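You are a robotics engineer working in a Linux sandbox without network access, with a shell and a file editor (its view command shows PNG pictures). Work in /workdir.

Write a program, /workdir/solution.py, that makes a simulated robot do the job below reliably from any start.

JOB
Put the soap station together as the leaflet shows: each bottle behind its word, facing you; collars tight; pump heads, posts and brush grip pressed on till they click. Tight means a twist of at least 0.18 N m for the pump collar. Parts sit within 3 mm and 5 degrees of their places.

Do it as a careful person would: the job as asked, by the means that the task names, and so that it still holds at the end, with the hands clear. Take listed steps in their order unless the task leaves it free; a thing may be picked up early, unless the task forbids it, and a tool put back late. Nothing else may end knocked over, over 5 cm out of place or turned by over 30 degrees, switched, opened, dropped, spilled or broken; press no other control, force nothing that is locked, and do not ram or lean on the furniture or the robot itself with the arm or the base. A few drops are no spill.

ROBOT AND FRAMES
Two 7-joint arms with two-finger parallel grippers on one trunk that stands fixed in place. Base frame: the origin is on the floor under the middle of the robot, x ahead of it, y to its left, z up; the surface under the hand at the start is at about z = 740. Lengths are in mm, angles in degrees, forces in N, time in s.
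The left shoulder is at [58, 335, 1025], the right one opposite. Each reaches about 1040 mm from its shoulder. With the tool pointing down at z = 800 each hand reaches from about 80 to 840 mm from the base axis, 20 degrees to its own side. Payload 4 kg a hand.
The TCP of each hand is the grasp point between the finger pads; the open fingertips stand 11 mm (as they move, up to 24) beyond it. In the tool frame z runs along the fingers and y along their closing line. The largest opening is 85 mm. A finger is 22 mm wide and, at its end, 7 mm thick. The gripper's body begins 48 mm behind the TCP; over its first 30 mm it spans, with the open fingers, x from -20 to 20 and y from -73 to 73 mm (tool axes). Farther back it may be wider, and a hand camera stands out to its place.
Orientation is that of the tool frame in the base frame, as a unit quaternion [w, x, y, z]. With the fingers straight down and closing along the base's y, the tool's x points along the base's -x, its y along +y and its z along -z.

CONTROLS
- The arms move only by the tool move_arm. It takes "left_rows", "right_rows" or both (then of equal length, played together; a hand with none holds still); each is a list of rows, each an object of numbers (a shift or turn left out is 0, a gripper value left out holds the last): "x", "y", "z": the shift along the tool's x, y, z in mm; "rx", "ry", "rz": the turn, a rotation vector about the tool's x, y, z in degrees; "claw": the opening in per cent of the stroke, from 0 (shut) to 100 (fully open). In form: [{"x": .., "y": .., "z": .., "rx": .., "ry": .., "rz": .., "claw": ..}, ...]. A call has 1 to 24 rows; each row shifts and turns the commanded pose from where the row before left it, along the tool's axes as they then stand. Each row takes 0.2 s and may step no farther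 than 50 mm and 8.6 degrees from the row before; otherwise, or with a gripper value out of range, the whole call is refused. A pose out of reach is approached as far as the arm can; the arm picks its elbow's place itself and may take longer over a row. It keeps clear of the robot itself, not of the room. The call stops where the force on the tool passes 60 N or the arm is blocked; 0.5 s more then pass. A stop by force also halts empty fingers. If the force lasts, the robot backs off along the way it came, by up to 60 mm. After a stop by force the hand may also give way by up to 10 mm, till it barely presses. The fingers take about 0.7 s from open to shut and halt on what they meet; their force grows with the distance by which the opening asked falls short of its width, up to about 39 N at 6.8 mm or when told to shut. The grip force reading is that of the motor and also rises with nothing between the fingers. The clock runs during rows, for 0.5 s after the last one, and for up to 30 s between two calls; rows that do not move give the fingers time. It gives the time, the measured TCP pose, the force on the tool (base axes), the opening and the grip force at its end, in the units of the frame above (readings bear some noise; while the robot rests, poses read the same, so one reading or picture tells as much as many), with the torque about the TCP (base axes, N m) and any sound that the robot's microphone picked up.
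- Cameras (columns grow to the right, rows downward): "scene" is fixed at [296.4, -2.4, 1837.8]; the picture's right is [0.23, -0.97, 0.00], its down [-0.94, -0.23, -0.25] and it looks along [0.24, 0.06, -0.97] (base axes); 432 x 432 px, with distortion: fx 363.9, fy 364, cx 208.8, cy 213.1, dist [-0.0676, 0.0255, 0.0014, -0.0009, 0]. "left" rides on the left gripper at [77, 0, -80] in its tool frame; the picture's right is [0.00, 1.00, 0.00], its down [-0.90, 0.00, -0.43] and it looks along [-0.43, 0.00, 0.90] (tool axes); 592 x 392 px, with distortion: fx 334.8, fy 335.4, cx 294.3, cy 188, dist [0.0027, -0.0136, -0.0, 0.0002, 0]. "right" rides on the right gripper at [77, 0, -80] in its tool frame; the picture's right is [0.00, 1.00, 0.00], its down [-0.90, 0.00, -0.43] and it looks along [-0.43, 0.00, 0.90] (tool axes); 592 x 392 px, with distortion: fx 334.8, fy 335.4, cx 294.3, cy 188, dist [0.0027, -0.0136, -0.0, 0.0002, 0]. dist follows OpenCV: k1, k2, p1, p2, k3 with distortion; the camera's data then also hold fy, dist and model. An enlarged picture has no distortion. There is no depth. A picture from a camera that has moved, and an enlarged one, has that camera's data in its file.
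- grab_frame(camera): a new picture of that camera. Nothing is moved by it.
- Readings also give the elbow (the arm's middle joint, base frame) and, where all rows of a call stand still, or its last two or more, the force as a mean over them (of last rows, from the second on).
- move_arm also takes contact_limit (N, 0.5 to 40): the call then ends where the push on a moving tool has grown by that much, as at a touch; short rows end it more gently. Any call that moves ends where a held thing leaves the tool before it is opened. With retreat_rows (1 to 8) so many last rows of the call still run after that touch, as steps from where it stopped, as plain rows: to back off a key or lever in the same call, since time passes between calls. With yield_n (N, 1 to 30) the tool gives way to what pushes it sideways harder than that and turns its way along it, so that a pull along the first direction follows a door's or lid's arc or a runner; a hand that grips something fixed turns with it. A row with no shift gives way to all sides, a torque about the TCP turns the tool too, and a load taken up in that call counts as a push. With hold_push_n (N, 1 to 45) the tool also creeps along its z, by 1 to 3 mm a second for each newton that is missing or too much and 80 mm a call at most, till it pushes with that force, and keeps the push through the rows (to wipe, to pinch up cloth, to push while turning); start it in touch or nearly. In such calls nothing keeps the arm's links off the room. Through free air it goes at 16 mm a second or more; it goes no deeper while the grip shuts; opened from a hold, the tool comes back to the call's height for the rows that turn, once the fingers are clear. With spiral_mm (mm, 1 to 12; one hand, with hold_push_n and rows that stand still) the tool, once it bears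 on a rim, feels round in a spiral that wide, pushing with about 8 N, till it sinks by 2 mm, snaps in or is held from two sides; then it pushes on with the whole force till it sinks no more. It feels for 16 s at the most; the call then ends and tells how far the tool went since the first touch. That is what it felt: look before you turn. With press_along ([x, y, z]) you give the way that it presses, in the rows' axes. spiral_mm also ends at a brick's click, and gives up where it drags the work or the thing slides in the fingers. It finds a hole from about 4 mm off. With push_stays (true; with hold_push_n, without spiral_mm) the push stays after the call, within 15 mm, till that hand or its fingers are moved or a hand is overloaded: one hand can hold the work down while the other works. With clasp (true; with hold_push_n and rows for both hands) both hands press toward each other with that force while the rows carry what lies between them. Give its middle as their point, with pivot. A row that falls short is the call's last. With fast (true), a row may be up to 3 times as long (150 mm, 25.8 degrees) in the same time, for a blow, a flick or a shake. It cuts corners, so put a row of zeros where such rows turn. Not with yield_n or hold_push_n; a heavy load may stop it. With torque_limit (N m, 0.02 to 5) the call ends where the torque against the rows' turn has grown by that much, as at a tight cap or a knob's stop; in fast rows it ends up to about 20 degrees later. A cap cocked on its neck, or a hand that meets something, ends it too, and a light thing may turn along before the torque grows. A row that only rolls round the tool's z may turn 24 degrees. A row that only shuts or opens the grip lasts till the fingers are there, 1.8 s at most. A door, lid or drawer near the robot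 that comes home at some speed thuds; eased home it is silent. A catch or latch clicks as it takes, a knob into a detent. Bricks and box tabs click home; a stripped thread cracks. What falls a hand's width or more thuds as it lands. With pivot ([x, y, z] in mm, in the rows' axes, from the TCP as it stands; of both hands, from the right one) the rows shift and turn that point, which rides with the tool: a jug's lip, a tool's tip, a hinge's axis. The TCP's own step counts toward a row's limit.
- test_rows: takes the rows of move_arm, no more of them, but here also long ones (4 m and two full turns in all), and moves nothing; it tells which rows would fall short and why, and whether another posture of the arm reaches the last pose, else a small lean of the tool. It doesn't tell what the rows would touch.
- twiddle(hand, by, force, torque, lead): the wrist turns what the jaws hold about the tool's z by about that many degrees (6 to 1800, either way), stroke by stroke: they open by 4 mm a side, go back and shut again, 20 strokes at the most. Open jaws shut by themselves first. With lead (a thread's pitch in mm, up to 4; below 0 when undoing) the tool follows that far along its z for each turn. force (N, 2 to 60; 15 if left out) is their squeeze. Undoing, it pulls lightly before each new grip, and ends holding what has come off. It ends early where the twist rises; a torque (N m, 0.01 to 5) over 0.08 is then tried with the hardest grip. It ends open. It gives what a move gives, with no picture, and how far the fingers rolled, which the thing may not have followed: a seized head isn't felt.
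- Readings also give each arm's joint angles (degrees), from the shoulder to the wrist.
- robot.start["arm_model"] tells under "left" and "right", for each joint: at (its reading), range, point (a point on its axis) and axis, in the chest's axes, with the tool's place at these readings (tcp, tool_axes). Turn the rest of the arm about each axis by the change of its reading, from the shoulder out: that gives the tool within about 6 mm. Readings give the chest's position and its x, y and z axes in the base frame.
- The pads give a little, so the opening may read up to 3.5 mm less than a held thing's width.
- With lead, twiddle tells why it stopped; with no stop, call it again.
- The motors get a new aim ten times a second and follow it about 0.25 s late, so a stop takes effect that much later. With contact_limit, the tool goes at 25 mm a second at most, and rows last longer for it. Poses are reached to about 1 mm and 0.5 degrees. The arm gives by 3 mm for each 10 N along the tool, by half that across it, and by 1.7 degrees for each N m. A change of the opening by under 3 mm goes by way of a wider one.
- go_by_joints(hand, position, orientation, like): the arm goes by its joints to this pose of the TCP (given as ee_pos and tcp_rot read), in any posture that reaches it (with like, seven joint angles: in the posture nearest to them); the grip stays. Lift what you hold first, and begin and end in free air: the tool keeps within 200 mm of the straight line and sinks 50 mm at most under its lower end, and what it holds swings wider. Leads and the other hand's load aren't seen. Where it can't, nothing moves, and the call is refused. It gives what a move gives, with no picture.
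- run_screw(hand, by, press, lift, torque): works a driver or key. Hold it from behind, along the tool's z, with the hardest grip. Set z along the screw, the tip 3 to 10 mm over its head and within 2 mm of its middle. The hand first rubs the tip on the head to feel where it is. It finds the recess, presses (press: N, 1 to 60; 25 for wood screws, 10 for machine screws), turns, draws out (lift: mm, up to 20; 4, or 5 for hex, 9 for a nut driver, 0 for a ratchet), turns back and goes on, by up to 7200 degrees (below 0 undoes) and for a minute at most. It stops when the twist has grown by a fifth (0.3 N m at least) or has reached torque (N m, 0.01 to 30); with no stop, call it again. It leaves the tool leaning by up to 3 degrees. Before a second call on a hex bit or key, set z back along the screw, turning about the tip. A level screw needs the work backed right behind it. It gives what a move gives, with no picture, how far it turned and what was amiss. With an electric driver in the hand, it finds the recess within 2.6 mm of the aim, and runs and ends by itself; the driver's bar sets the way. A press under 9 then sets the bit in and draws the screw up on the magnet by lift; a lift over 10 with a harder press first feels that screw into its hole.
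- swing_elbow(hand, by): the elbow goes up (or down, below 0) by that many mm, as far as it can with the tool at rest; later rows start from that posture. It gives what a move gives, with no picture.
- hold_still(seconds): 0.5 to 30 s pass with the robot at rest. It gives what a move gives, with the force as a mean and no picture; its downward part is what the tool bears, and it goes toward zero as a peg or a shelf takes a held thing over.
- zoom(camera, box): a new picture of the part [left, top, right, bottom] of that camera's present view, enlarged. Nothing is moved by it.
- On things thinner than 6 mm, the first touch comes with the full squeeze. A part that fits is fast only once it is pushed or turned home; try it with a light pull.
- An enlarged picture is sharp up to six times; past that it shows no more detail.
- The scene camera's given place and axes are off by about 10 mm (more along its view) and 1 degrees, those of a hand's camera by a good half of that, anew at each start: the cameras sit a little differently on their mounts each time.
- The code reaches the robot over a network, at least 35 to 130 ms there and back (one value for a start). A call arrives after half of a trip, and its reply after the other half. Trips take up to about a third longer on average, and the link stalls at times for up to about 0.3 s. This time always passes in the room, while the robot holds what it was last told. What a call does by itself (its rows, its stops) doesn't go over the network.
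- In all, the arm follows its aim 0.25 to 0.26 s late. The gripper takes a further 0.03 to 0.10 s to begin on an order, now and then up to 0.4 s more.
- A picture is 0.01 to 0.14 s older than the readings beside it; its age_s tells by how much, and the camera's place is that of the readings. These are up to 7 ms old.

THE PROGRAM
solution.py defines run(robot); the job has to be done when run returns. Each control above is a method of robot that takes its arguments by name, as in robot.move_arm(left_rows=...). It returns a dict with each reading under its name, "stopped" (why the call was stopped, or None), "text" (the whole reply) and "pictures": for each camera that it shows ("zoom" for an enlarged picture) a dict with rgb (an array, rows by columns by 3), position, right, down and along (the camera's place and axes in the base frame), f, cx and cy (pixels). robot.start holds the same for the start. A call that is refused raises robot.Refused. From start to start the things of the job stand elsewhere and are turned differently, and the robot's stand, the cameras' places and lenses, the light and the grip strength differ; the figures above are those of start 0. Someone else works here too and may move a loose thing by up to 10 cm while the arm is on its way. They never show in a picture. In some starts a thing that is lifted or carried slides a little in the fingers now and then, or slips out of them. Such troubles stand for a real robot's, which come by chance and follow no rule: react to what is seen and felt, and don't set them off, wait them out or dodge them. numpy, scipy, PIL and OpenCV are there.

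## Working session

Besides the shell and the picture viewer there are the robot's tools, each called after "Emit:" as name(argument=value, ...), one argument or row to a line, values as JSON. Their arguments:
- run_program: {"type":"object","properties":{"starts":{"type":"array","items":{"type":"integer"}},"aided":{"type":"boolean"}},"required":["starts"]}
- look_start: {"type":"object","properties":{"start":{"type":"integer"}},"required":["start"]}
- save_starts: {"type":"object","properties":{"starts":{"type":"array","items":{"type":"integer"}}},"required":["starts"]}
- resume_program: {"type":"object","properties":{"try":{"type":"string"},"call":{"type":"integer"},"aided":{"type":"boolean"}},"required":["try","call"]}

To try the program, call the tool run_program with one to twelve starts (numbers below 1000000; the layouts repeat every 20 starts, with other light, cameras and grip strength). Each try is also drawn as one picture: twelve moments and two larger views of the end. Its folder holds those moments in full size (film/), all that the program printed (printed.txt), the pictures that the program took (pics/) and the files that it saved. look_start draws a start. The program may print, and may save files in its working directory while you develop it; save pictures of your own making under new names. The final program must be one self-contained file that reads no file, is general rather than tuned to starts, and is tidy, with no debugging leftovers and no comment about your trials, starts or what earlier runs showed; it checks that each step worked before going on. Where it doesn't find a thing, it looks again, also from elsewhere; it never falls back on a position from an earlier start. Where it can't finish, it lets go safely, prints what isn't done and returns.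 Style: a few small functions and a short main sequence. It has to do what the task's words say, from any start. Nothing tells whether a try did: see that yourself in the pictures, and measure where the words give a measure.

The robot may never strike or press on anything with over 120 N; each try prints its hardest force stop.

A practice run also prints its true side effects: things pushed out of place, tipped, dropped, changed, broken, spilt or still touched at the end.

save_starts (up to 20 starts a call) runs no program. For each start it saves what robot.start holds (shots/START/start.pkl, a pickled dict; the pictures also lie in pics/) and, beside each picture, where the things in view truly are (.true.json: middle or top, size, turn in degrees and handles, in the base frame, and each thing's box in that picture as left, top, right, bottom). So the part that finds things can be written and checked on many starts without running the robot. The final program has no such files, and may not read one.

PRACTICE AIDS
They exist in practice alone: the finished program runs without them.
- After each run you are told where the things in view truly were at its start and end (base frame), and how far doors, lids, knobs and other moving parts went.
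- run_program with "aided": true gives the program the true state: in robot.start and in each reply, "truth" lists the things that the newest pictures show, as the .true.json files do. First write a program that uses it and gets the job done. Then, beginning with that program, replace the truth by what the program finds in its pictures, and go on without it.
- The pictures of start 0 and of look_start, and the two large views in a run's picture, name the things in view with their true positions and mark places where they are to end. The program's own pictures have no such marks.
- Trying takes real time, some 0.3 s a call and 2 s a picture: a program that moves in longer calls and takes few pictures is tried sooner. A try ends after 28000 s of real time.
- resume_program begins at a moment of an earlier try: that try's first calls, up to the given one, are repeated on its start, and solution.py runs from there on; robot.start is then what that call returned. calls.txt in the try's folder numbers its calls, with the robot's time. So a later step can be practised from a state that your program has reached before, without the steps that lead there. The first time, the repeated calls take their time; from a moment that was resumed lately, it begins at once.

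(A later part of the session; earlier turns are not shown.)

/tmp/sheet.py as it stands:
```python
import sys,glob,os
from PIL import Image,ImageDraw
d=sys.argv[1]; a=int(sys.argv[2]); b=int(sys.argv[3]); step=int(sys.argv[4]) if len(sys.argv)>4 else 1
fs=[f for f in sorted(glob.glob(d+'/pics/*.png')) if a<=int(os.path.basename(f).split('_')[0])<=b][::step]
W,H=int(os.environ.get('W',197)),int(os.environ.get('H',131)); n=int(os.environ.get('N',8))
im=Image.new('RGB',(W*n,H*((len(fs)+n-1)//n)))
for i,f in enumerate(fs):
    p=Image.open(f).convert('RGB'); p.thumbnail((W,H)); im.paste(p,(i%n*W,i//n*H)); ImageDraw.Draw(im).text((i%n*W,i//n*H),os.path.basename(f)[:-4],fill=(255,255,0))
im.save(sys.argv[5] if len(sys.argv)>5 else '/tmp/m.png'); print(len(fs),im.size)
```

View /tmp/m1.png

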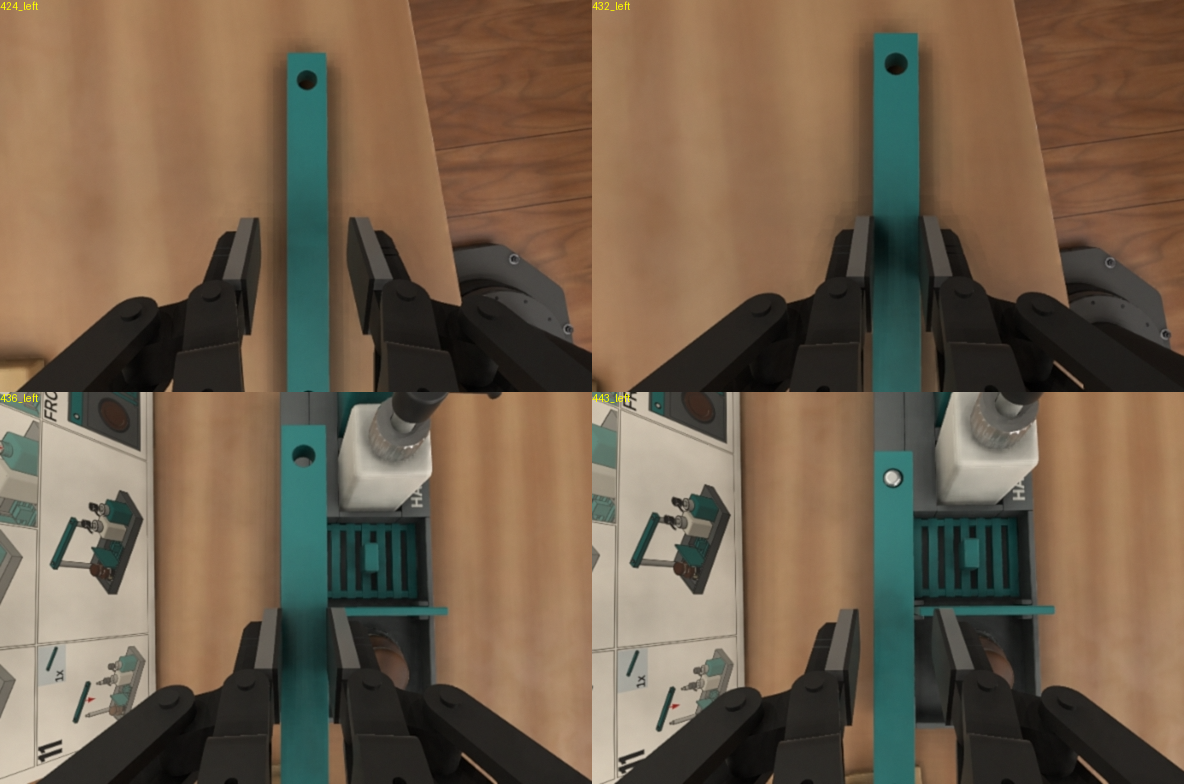

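```bash
cd /workdir; W=180 H=119 N=10 python /tmp/sheet.py runs/033_start509 40 800 1 /tmp/m1.png; W=180 H=119 N=10 python /tmp/sheet.py runs/033_start511 40 800 1 /tmp/m2.png; W=180 H=119 N=10 python /tmp/sheet.py runs/033_start516 40 800 1 /tmp/m3.png; W=180 H=119 N=10 python /tmp/sheet.py runs/033_start519 40 800 1 /tmp/m4.png
```

```text
134 (1800, 1666)
123 (1800, 1547)
133 (1800, 1666)
100 (1800, 1190)
```

View /tmp/m1.png

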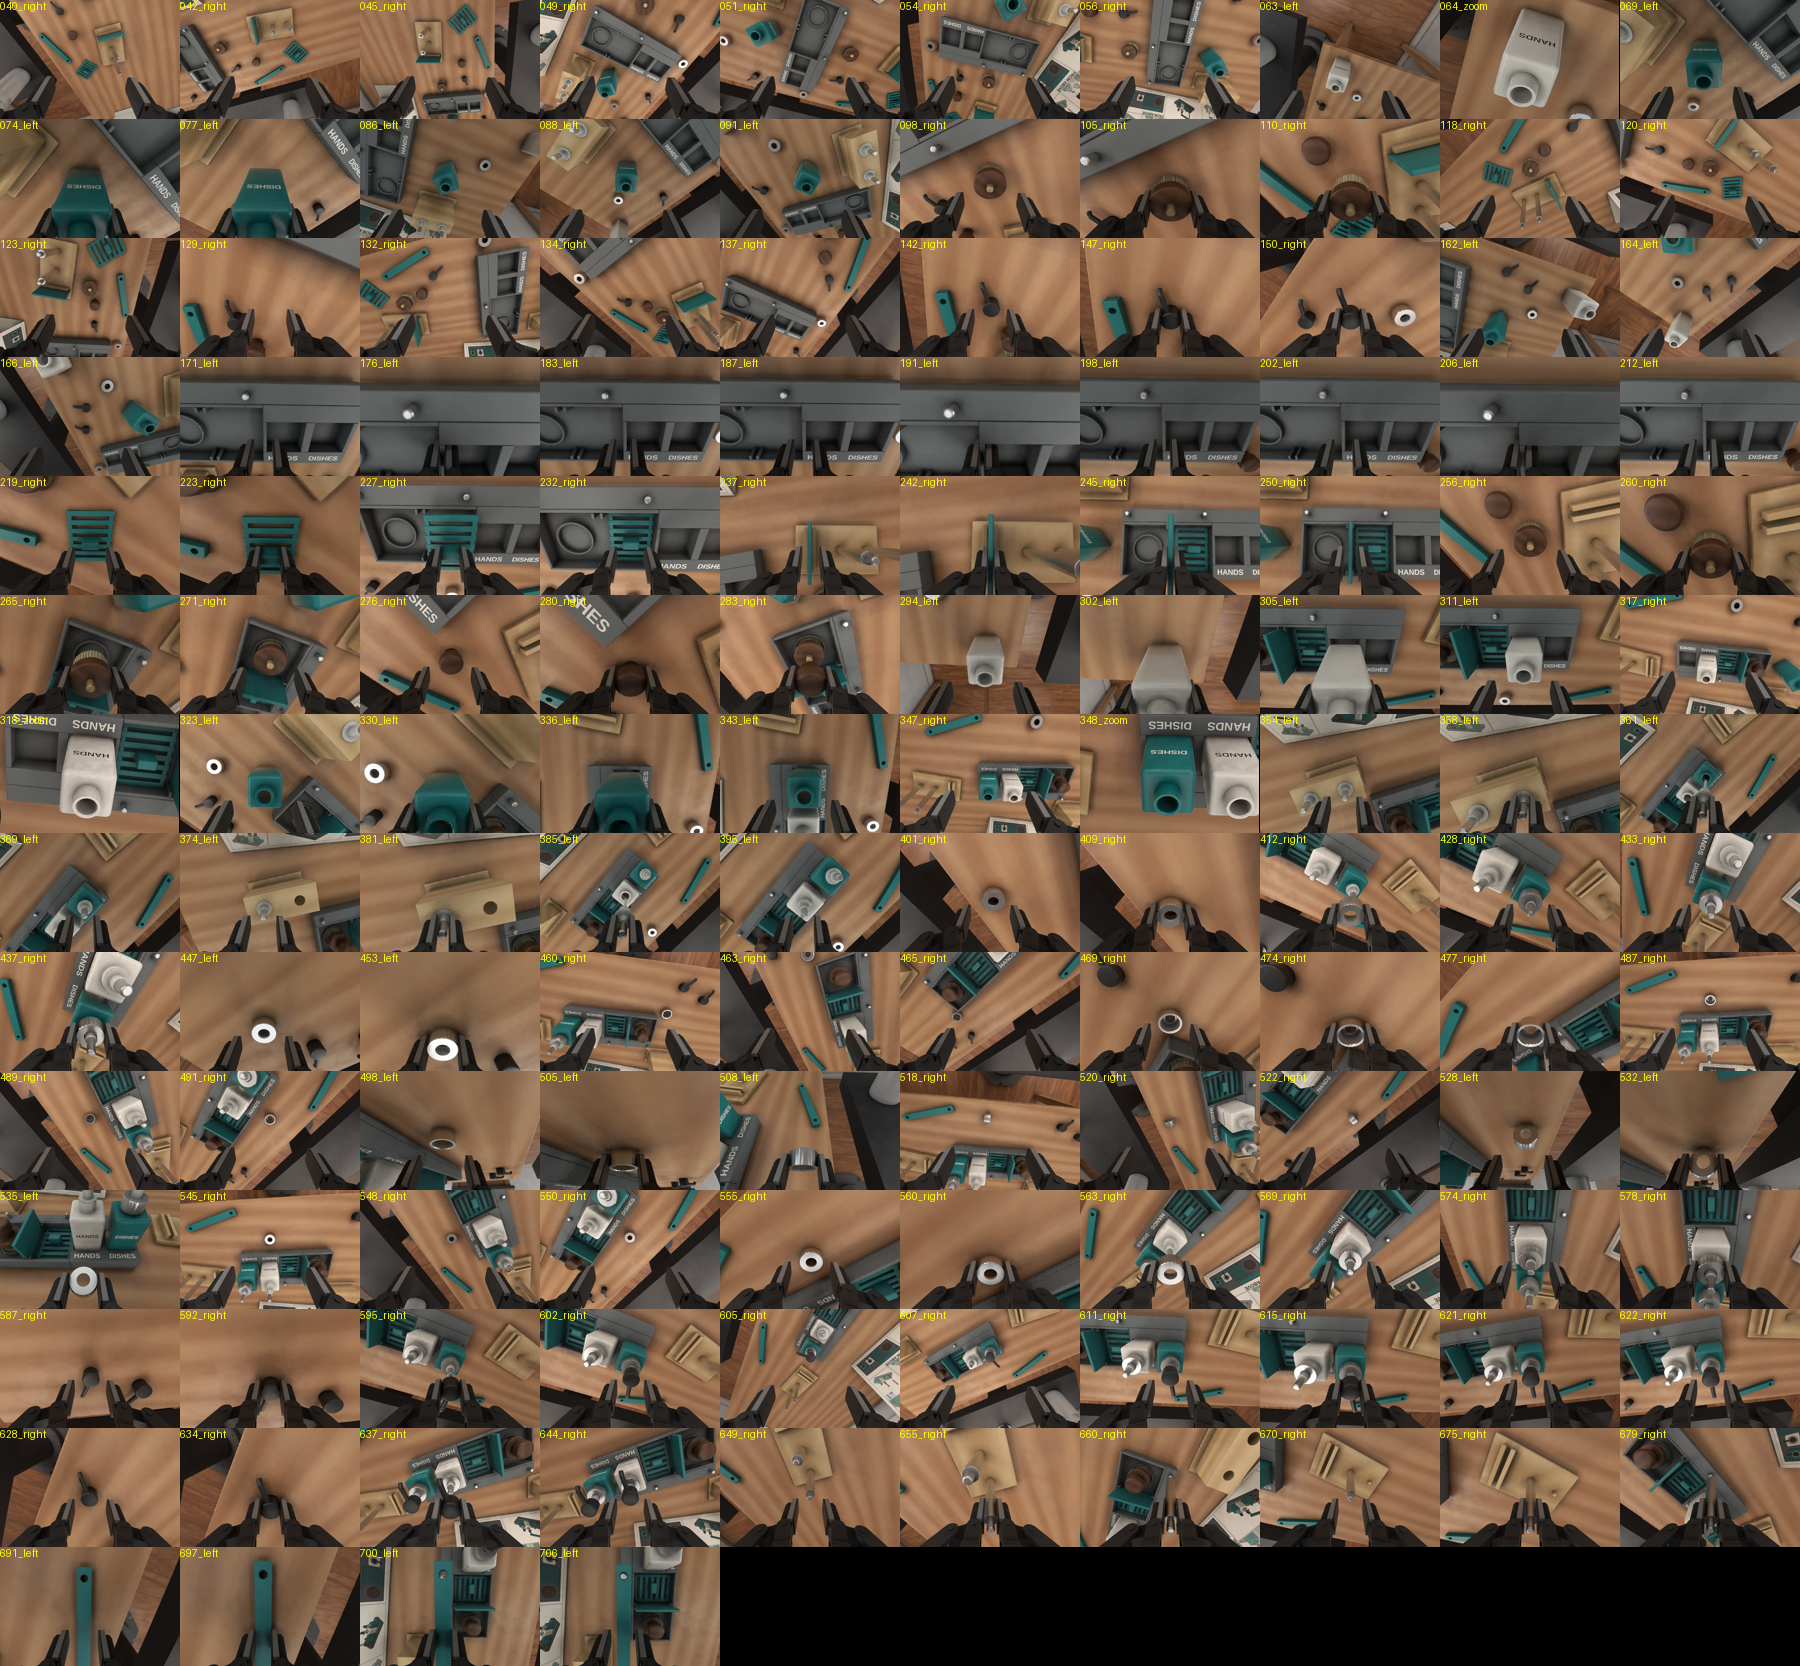

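View /tmp/m2.png

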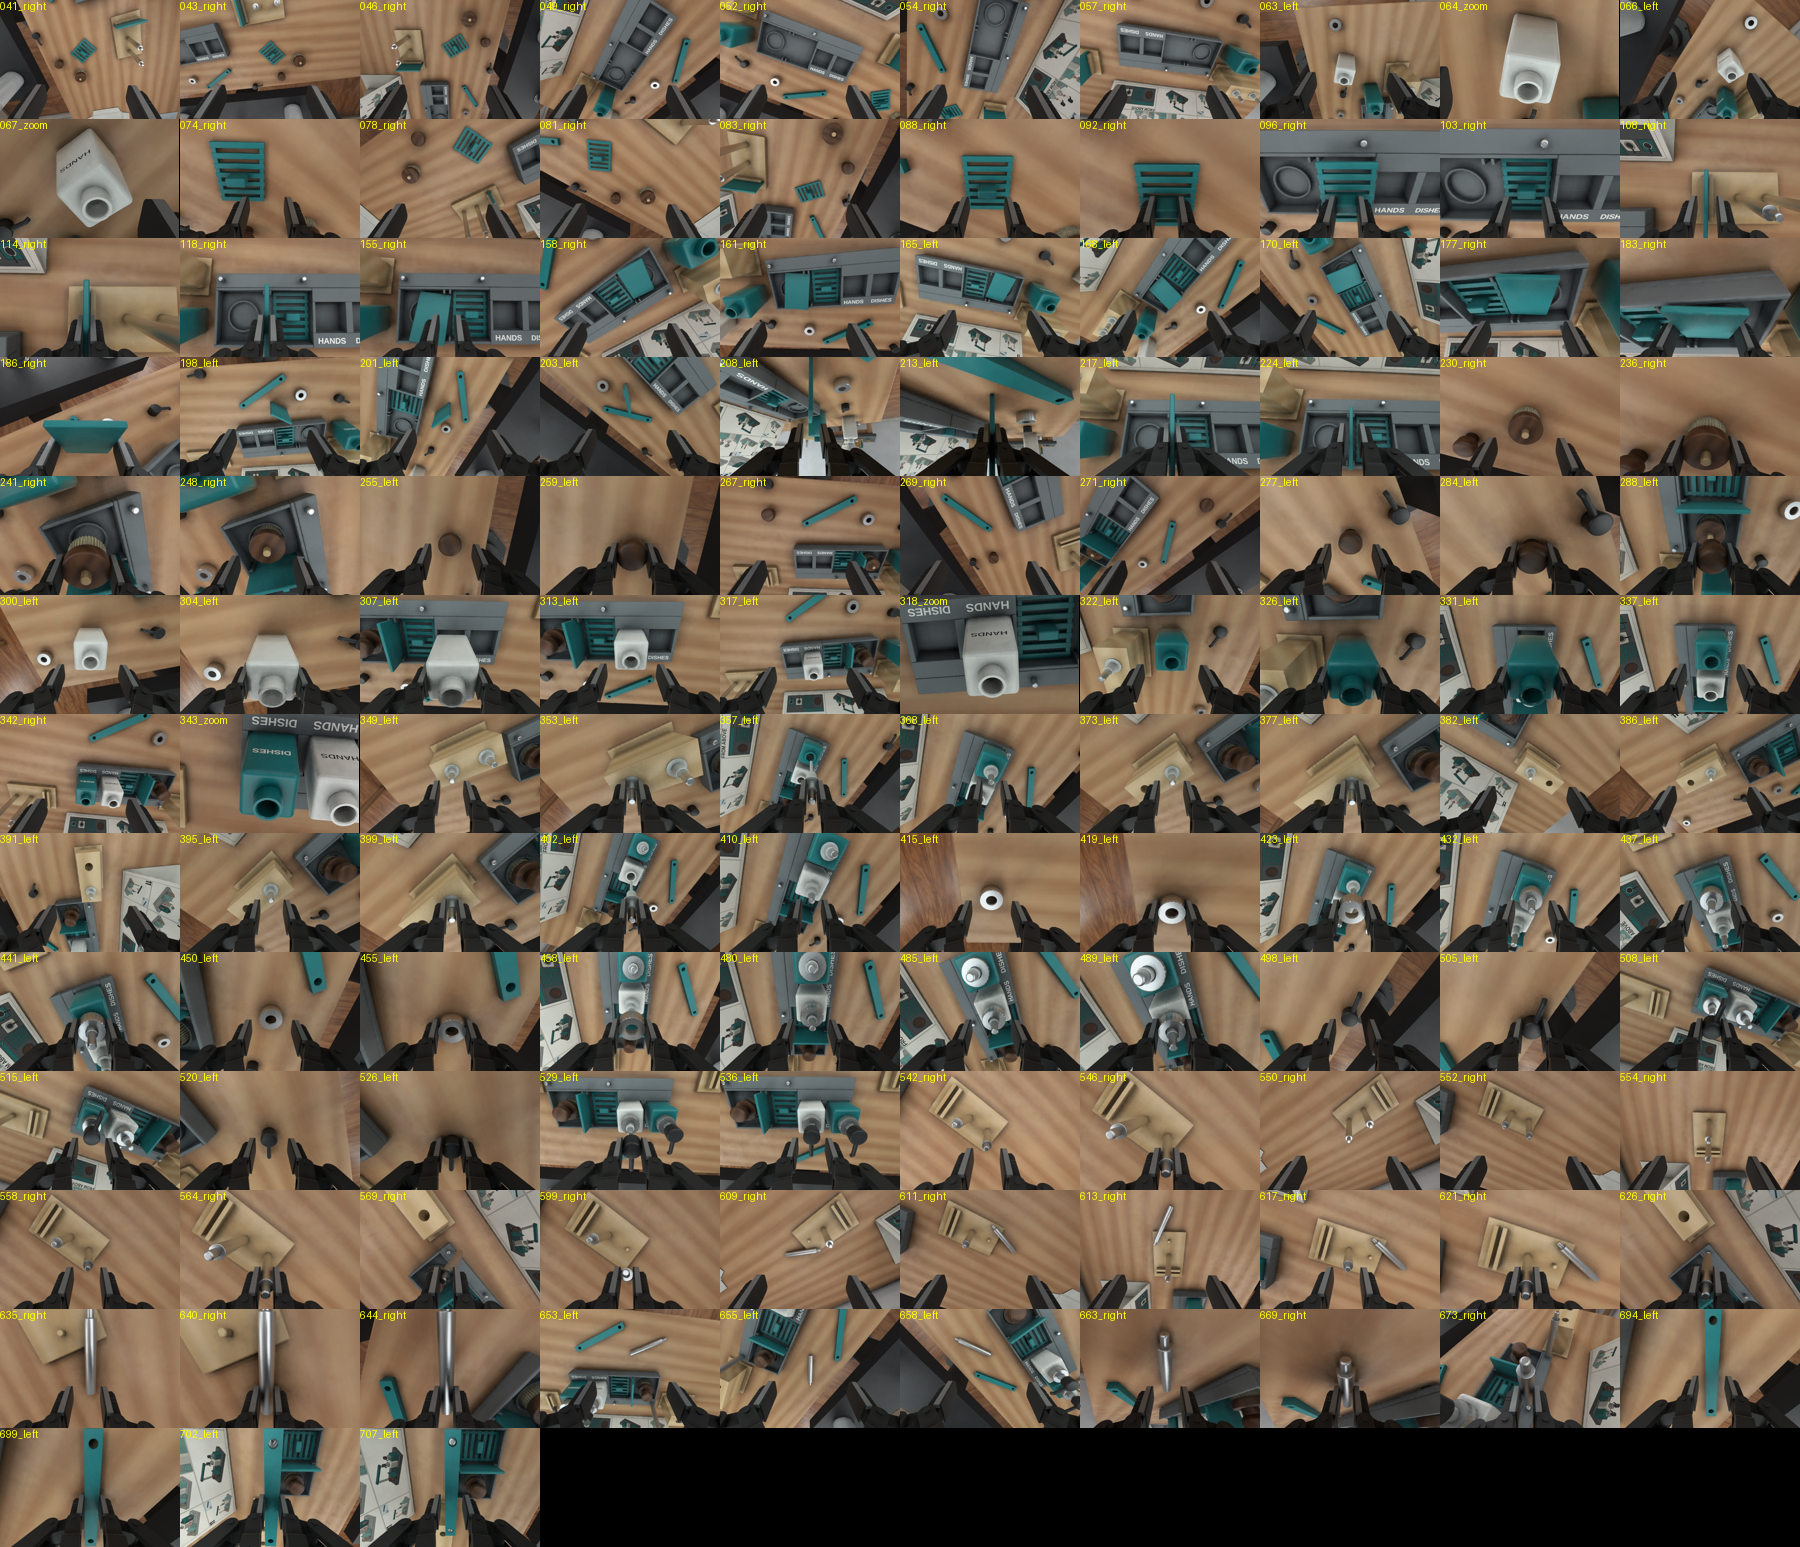

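View /tmp/m3.png

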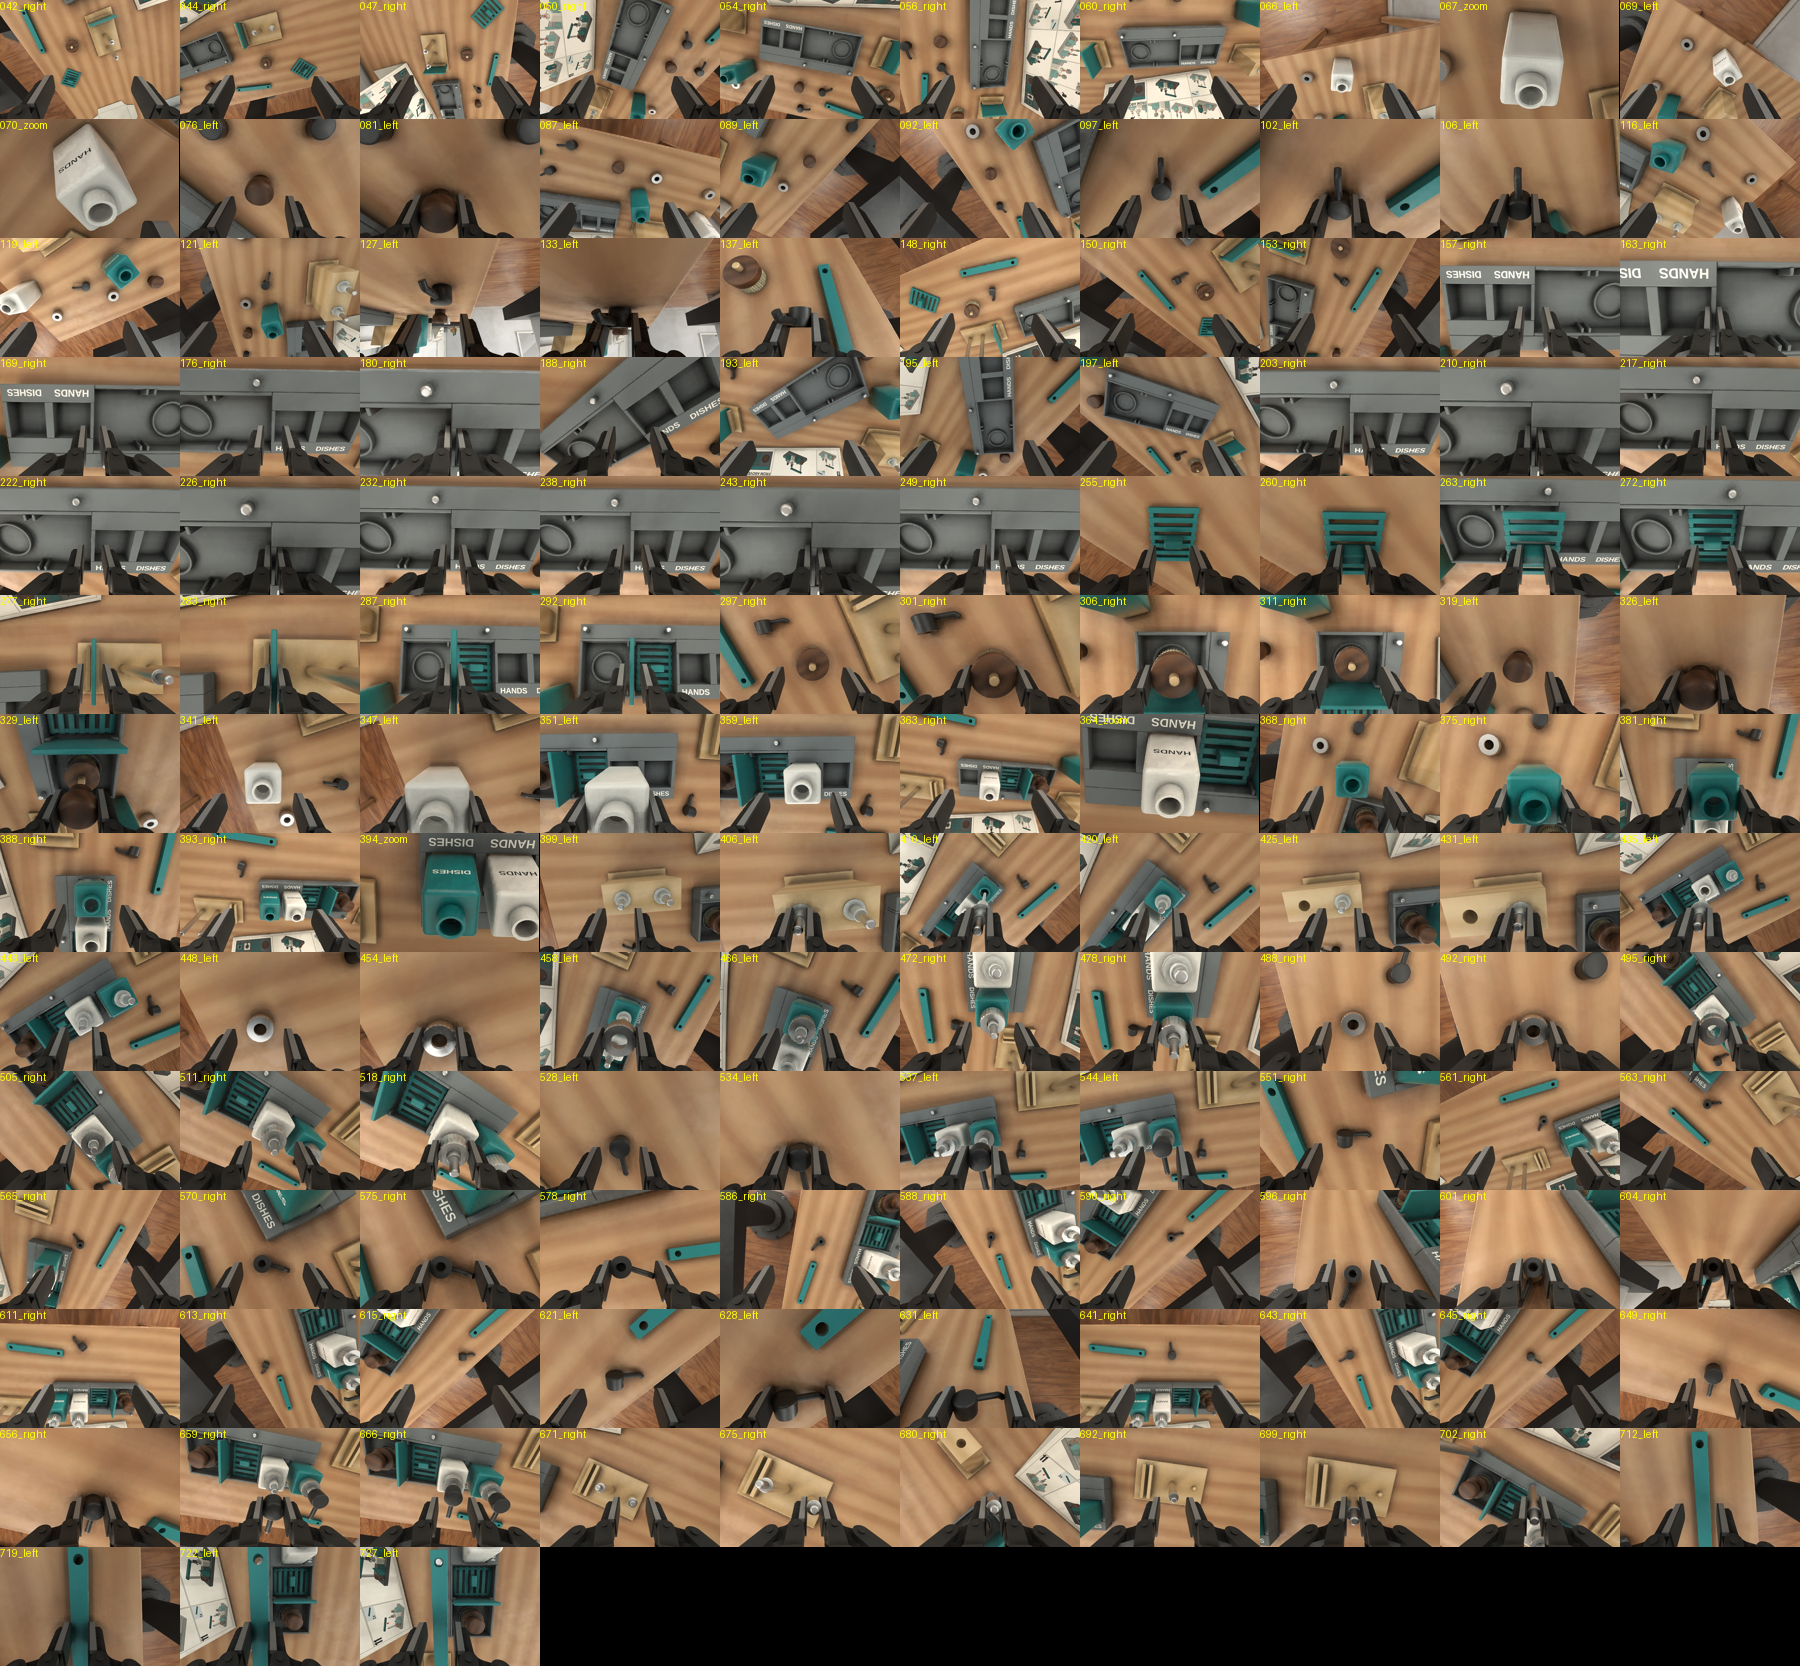

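View /tmp/m4.png

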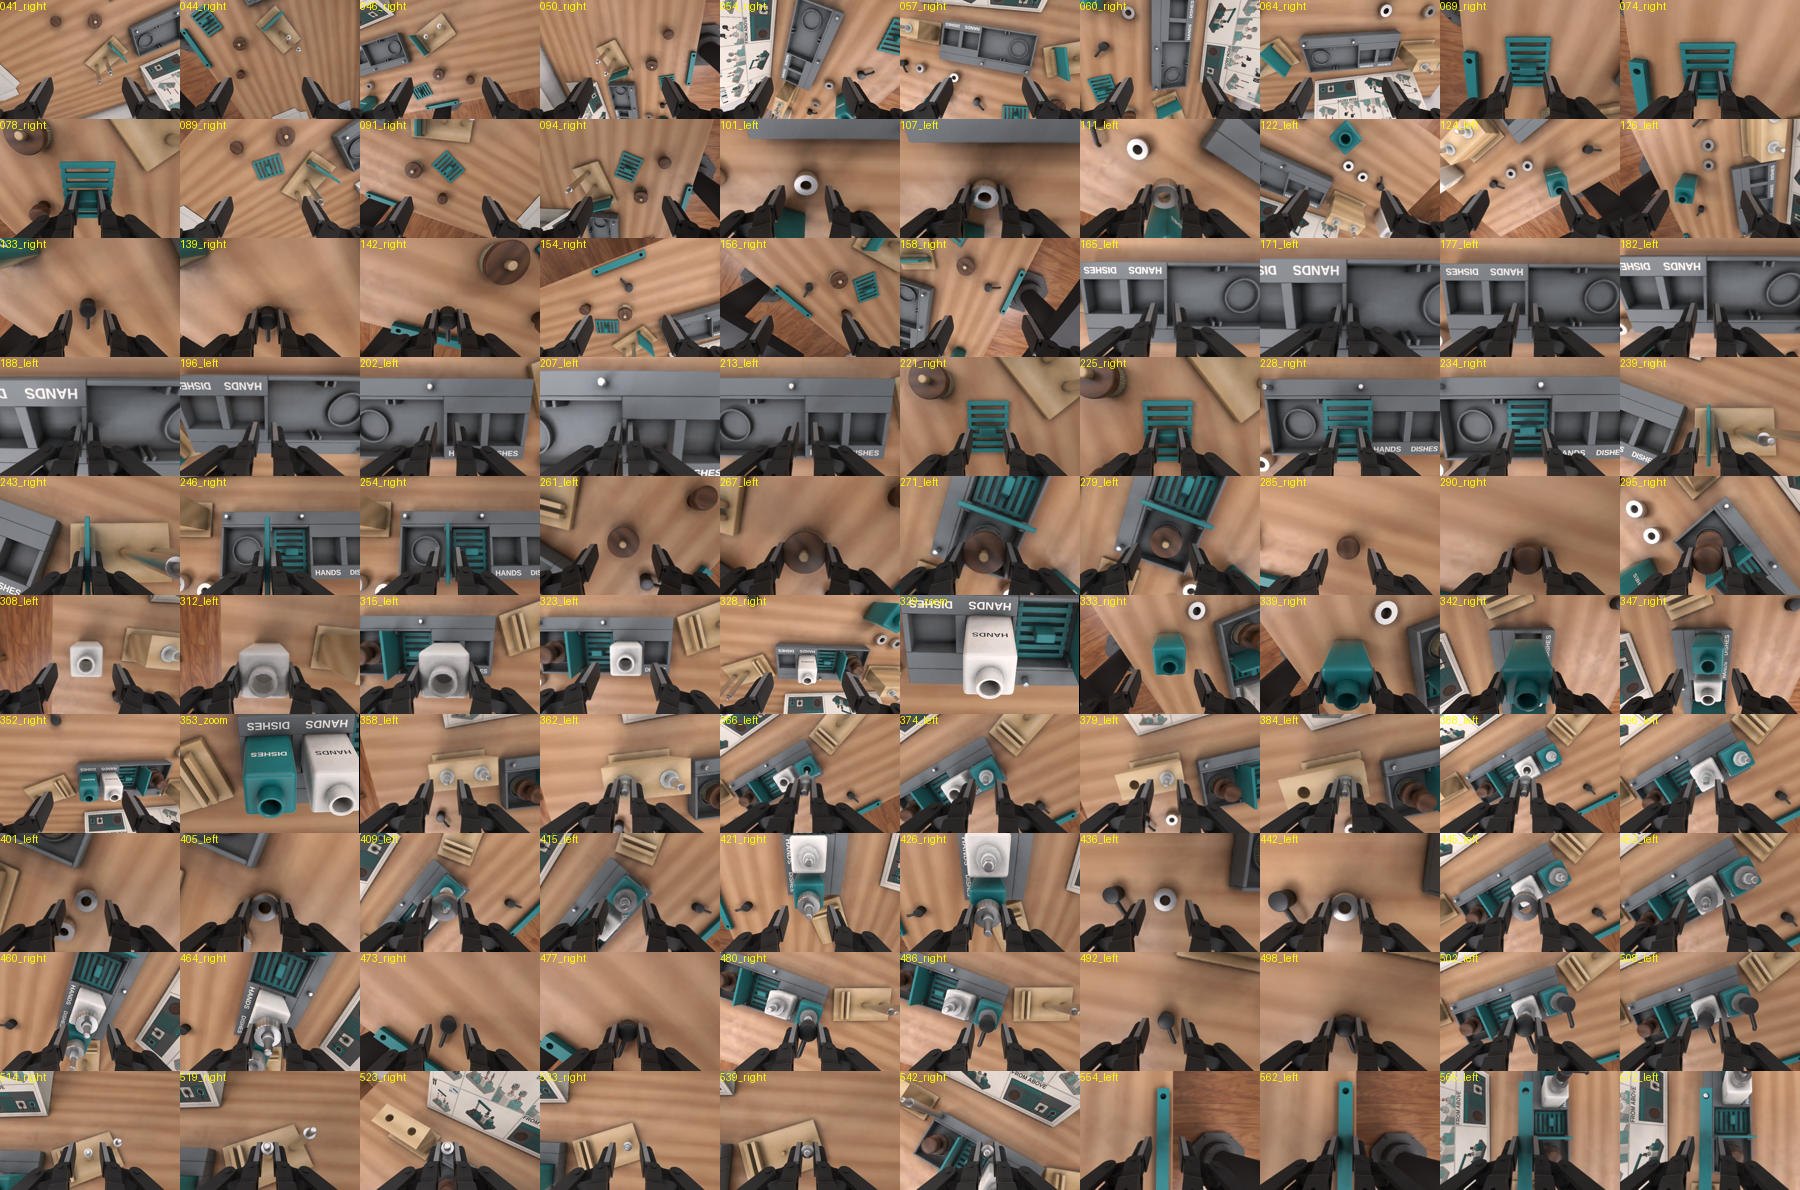

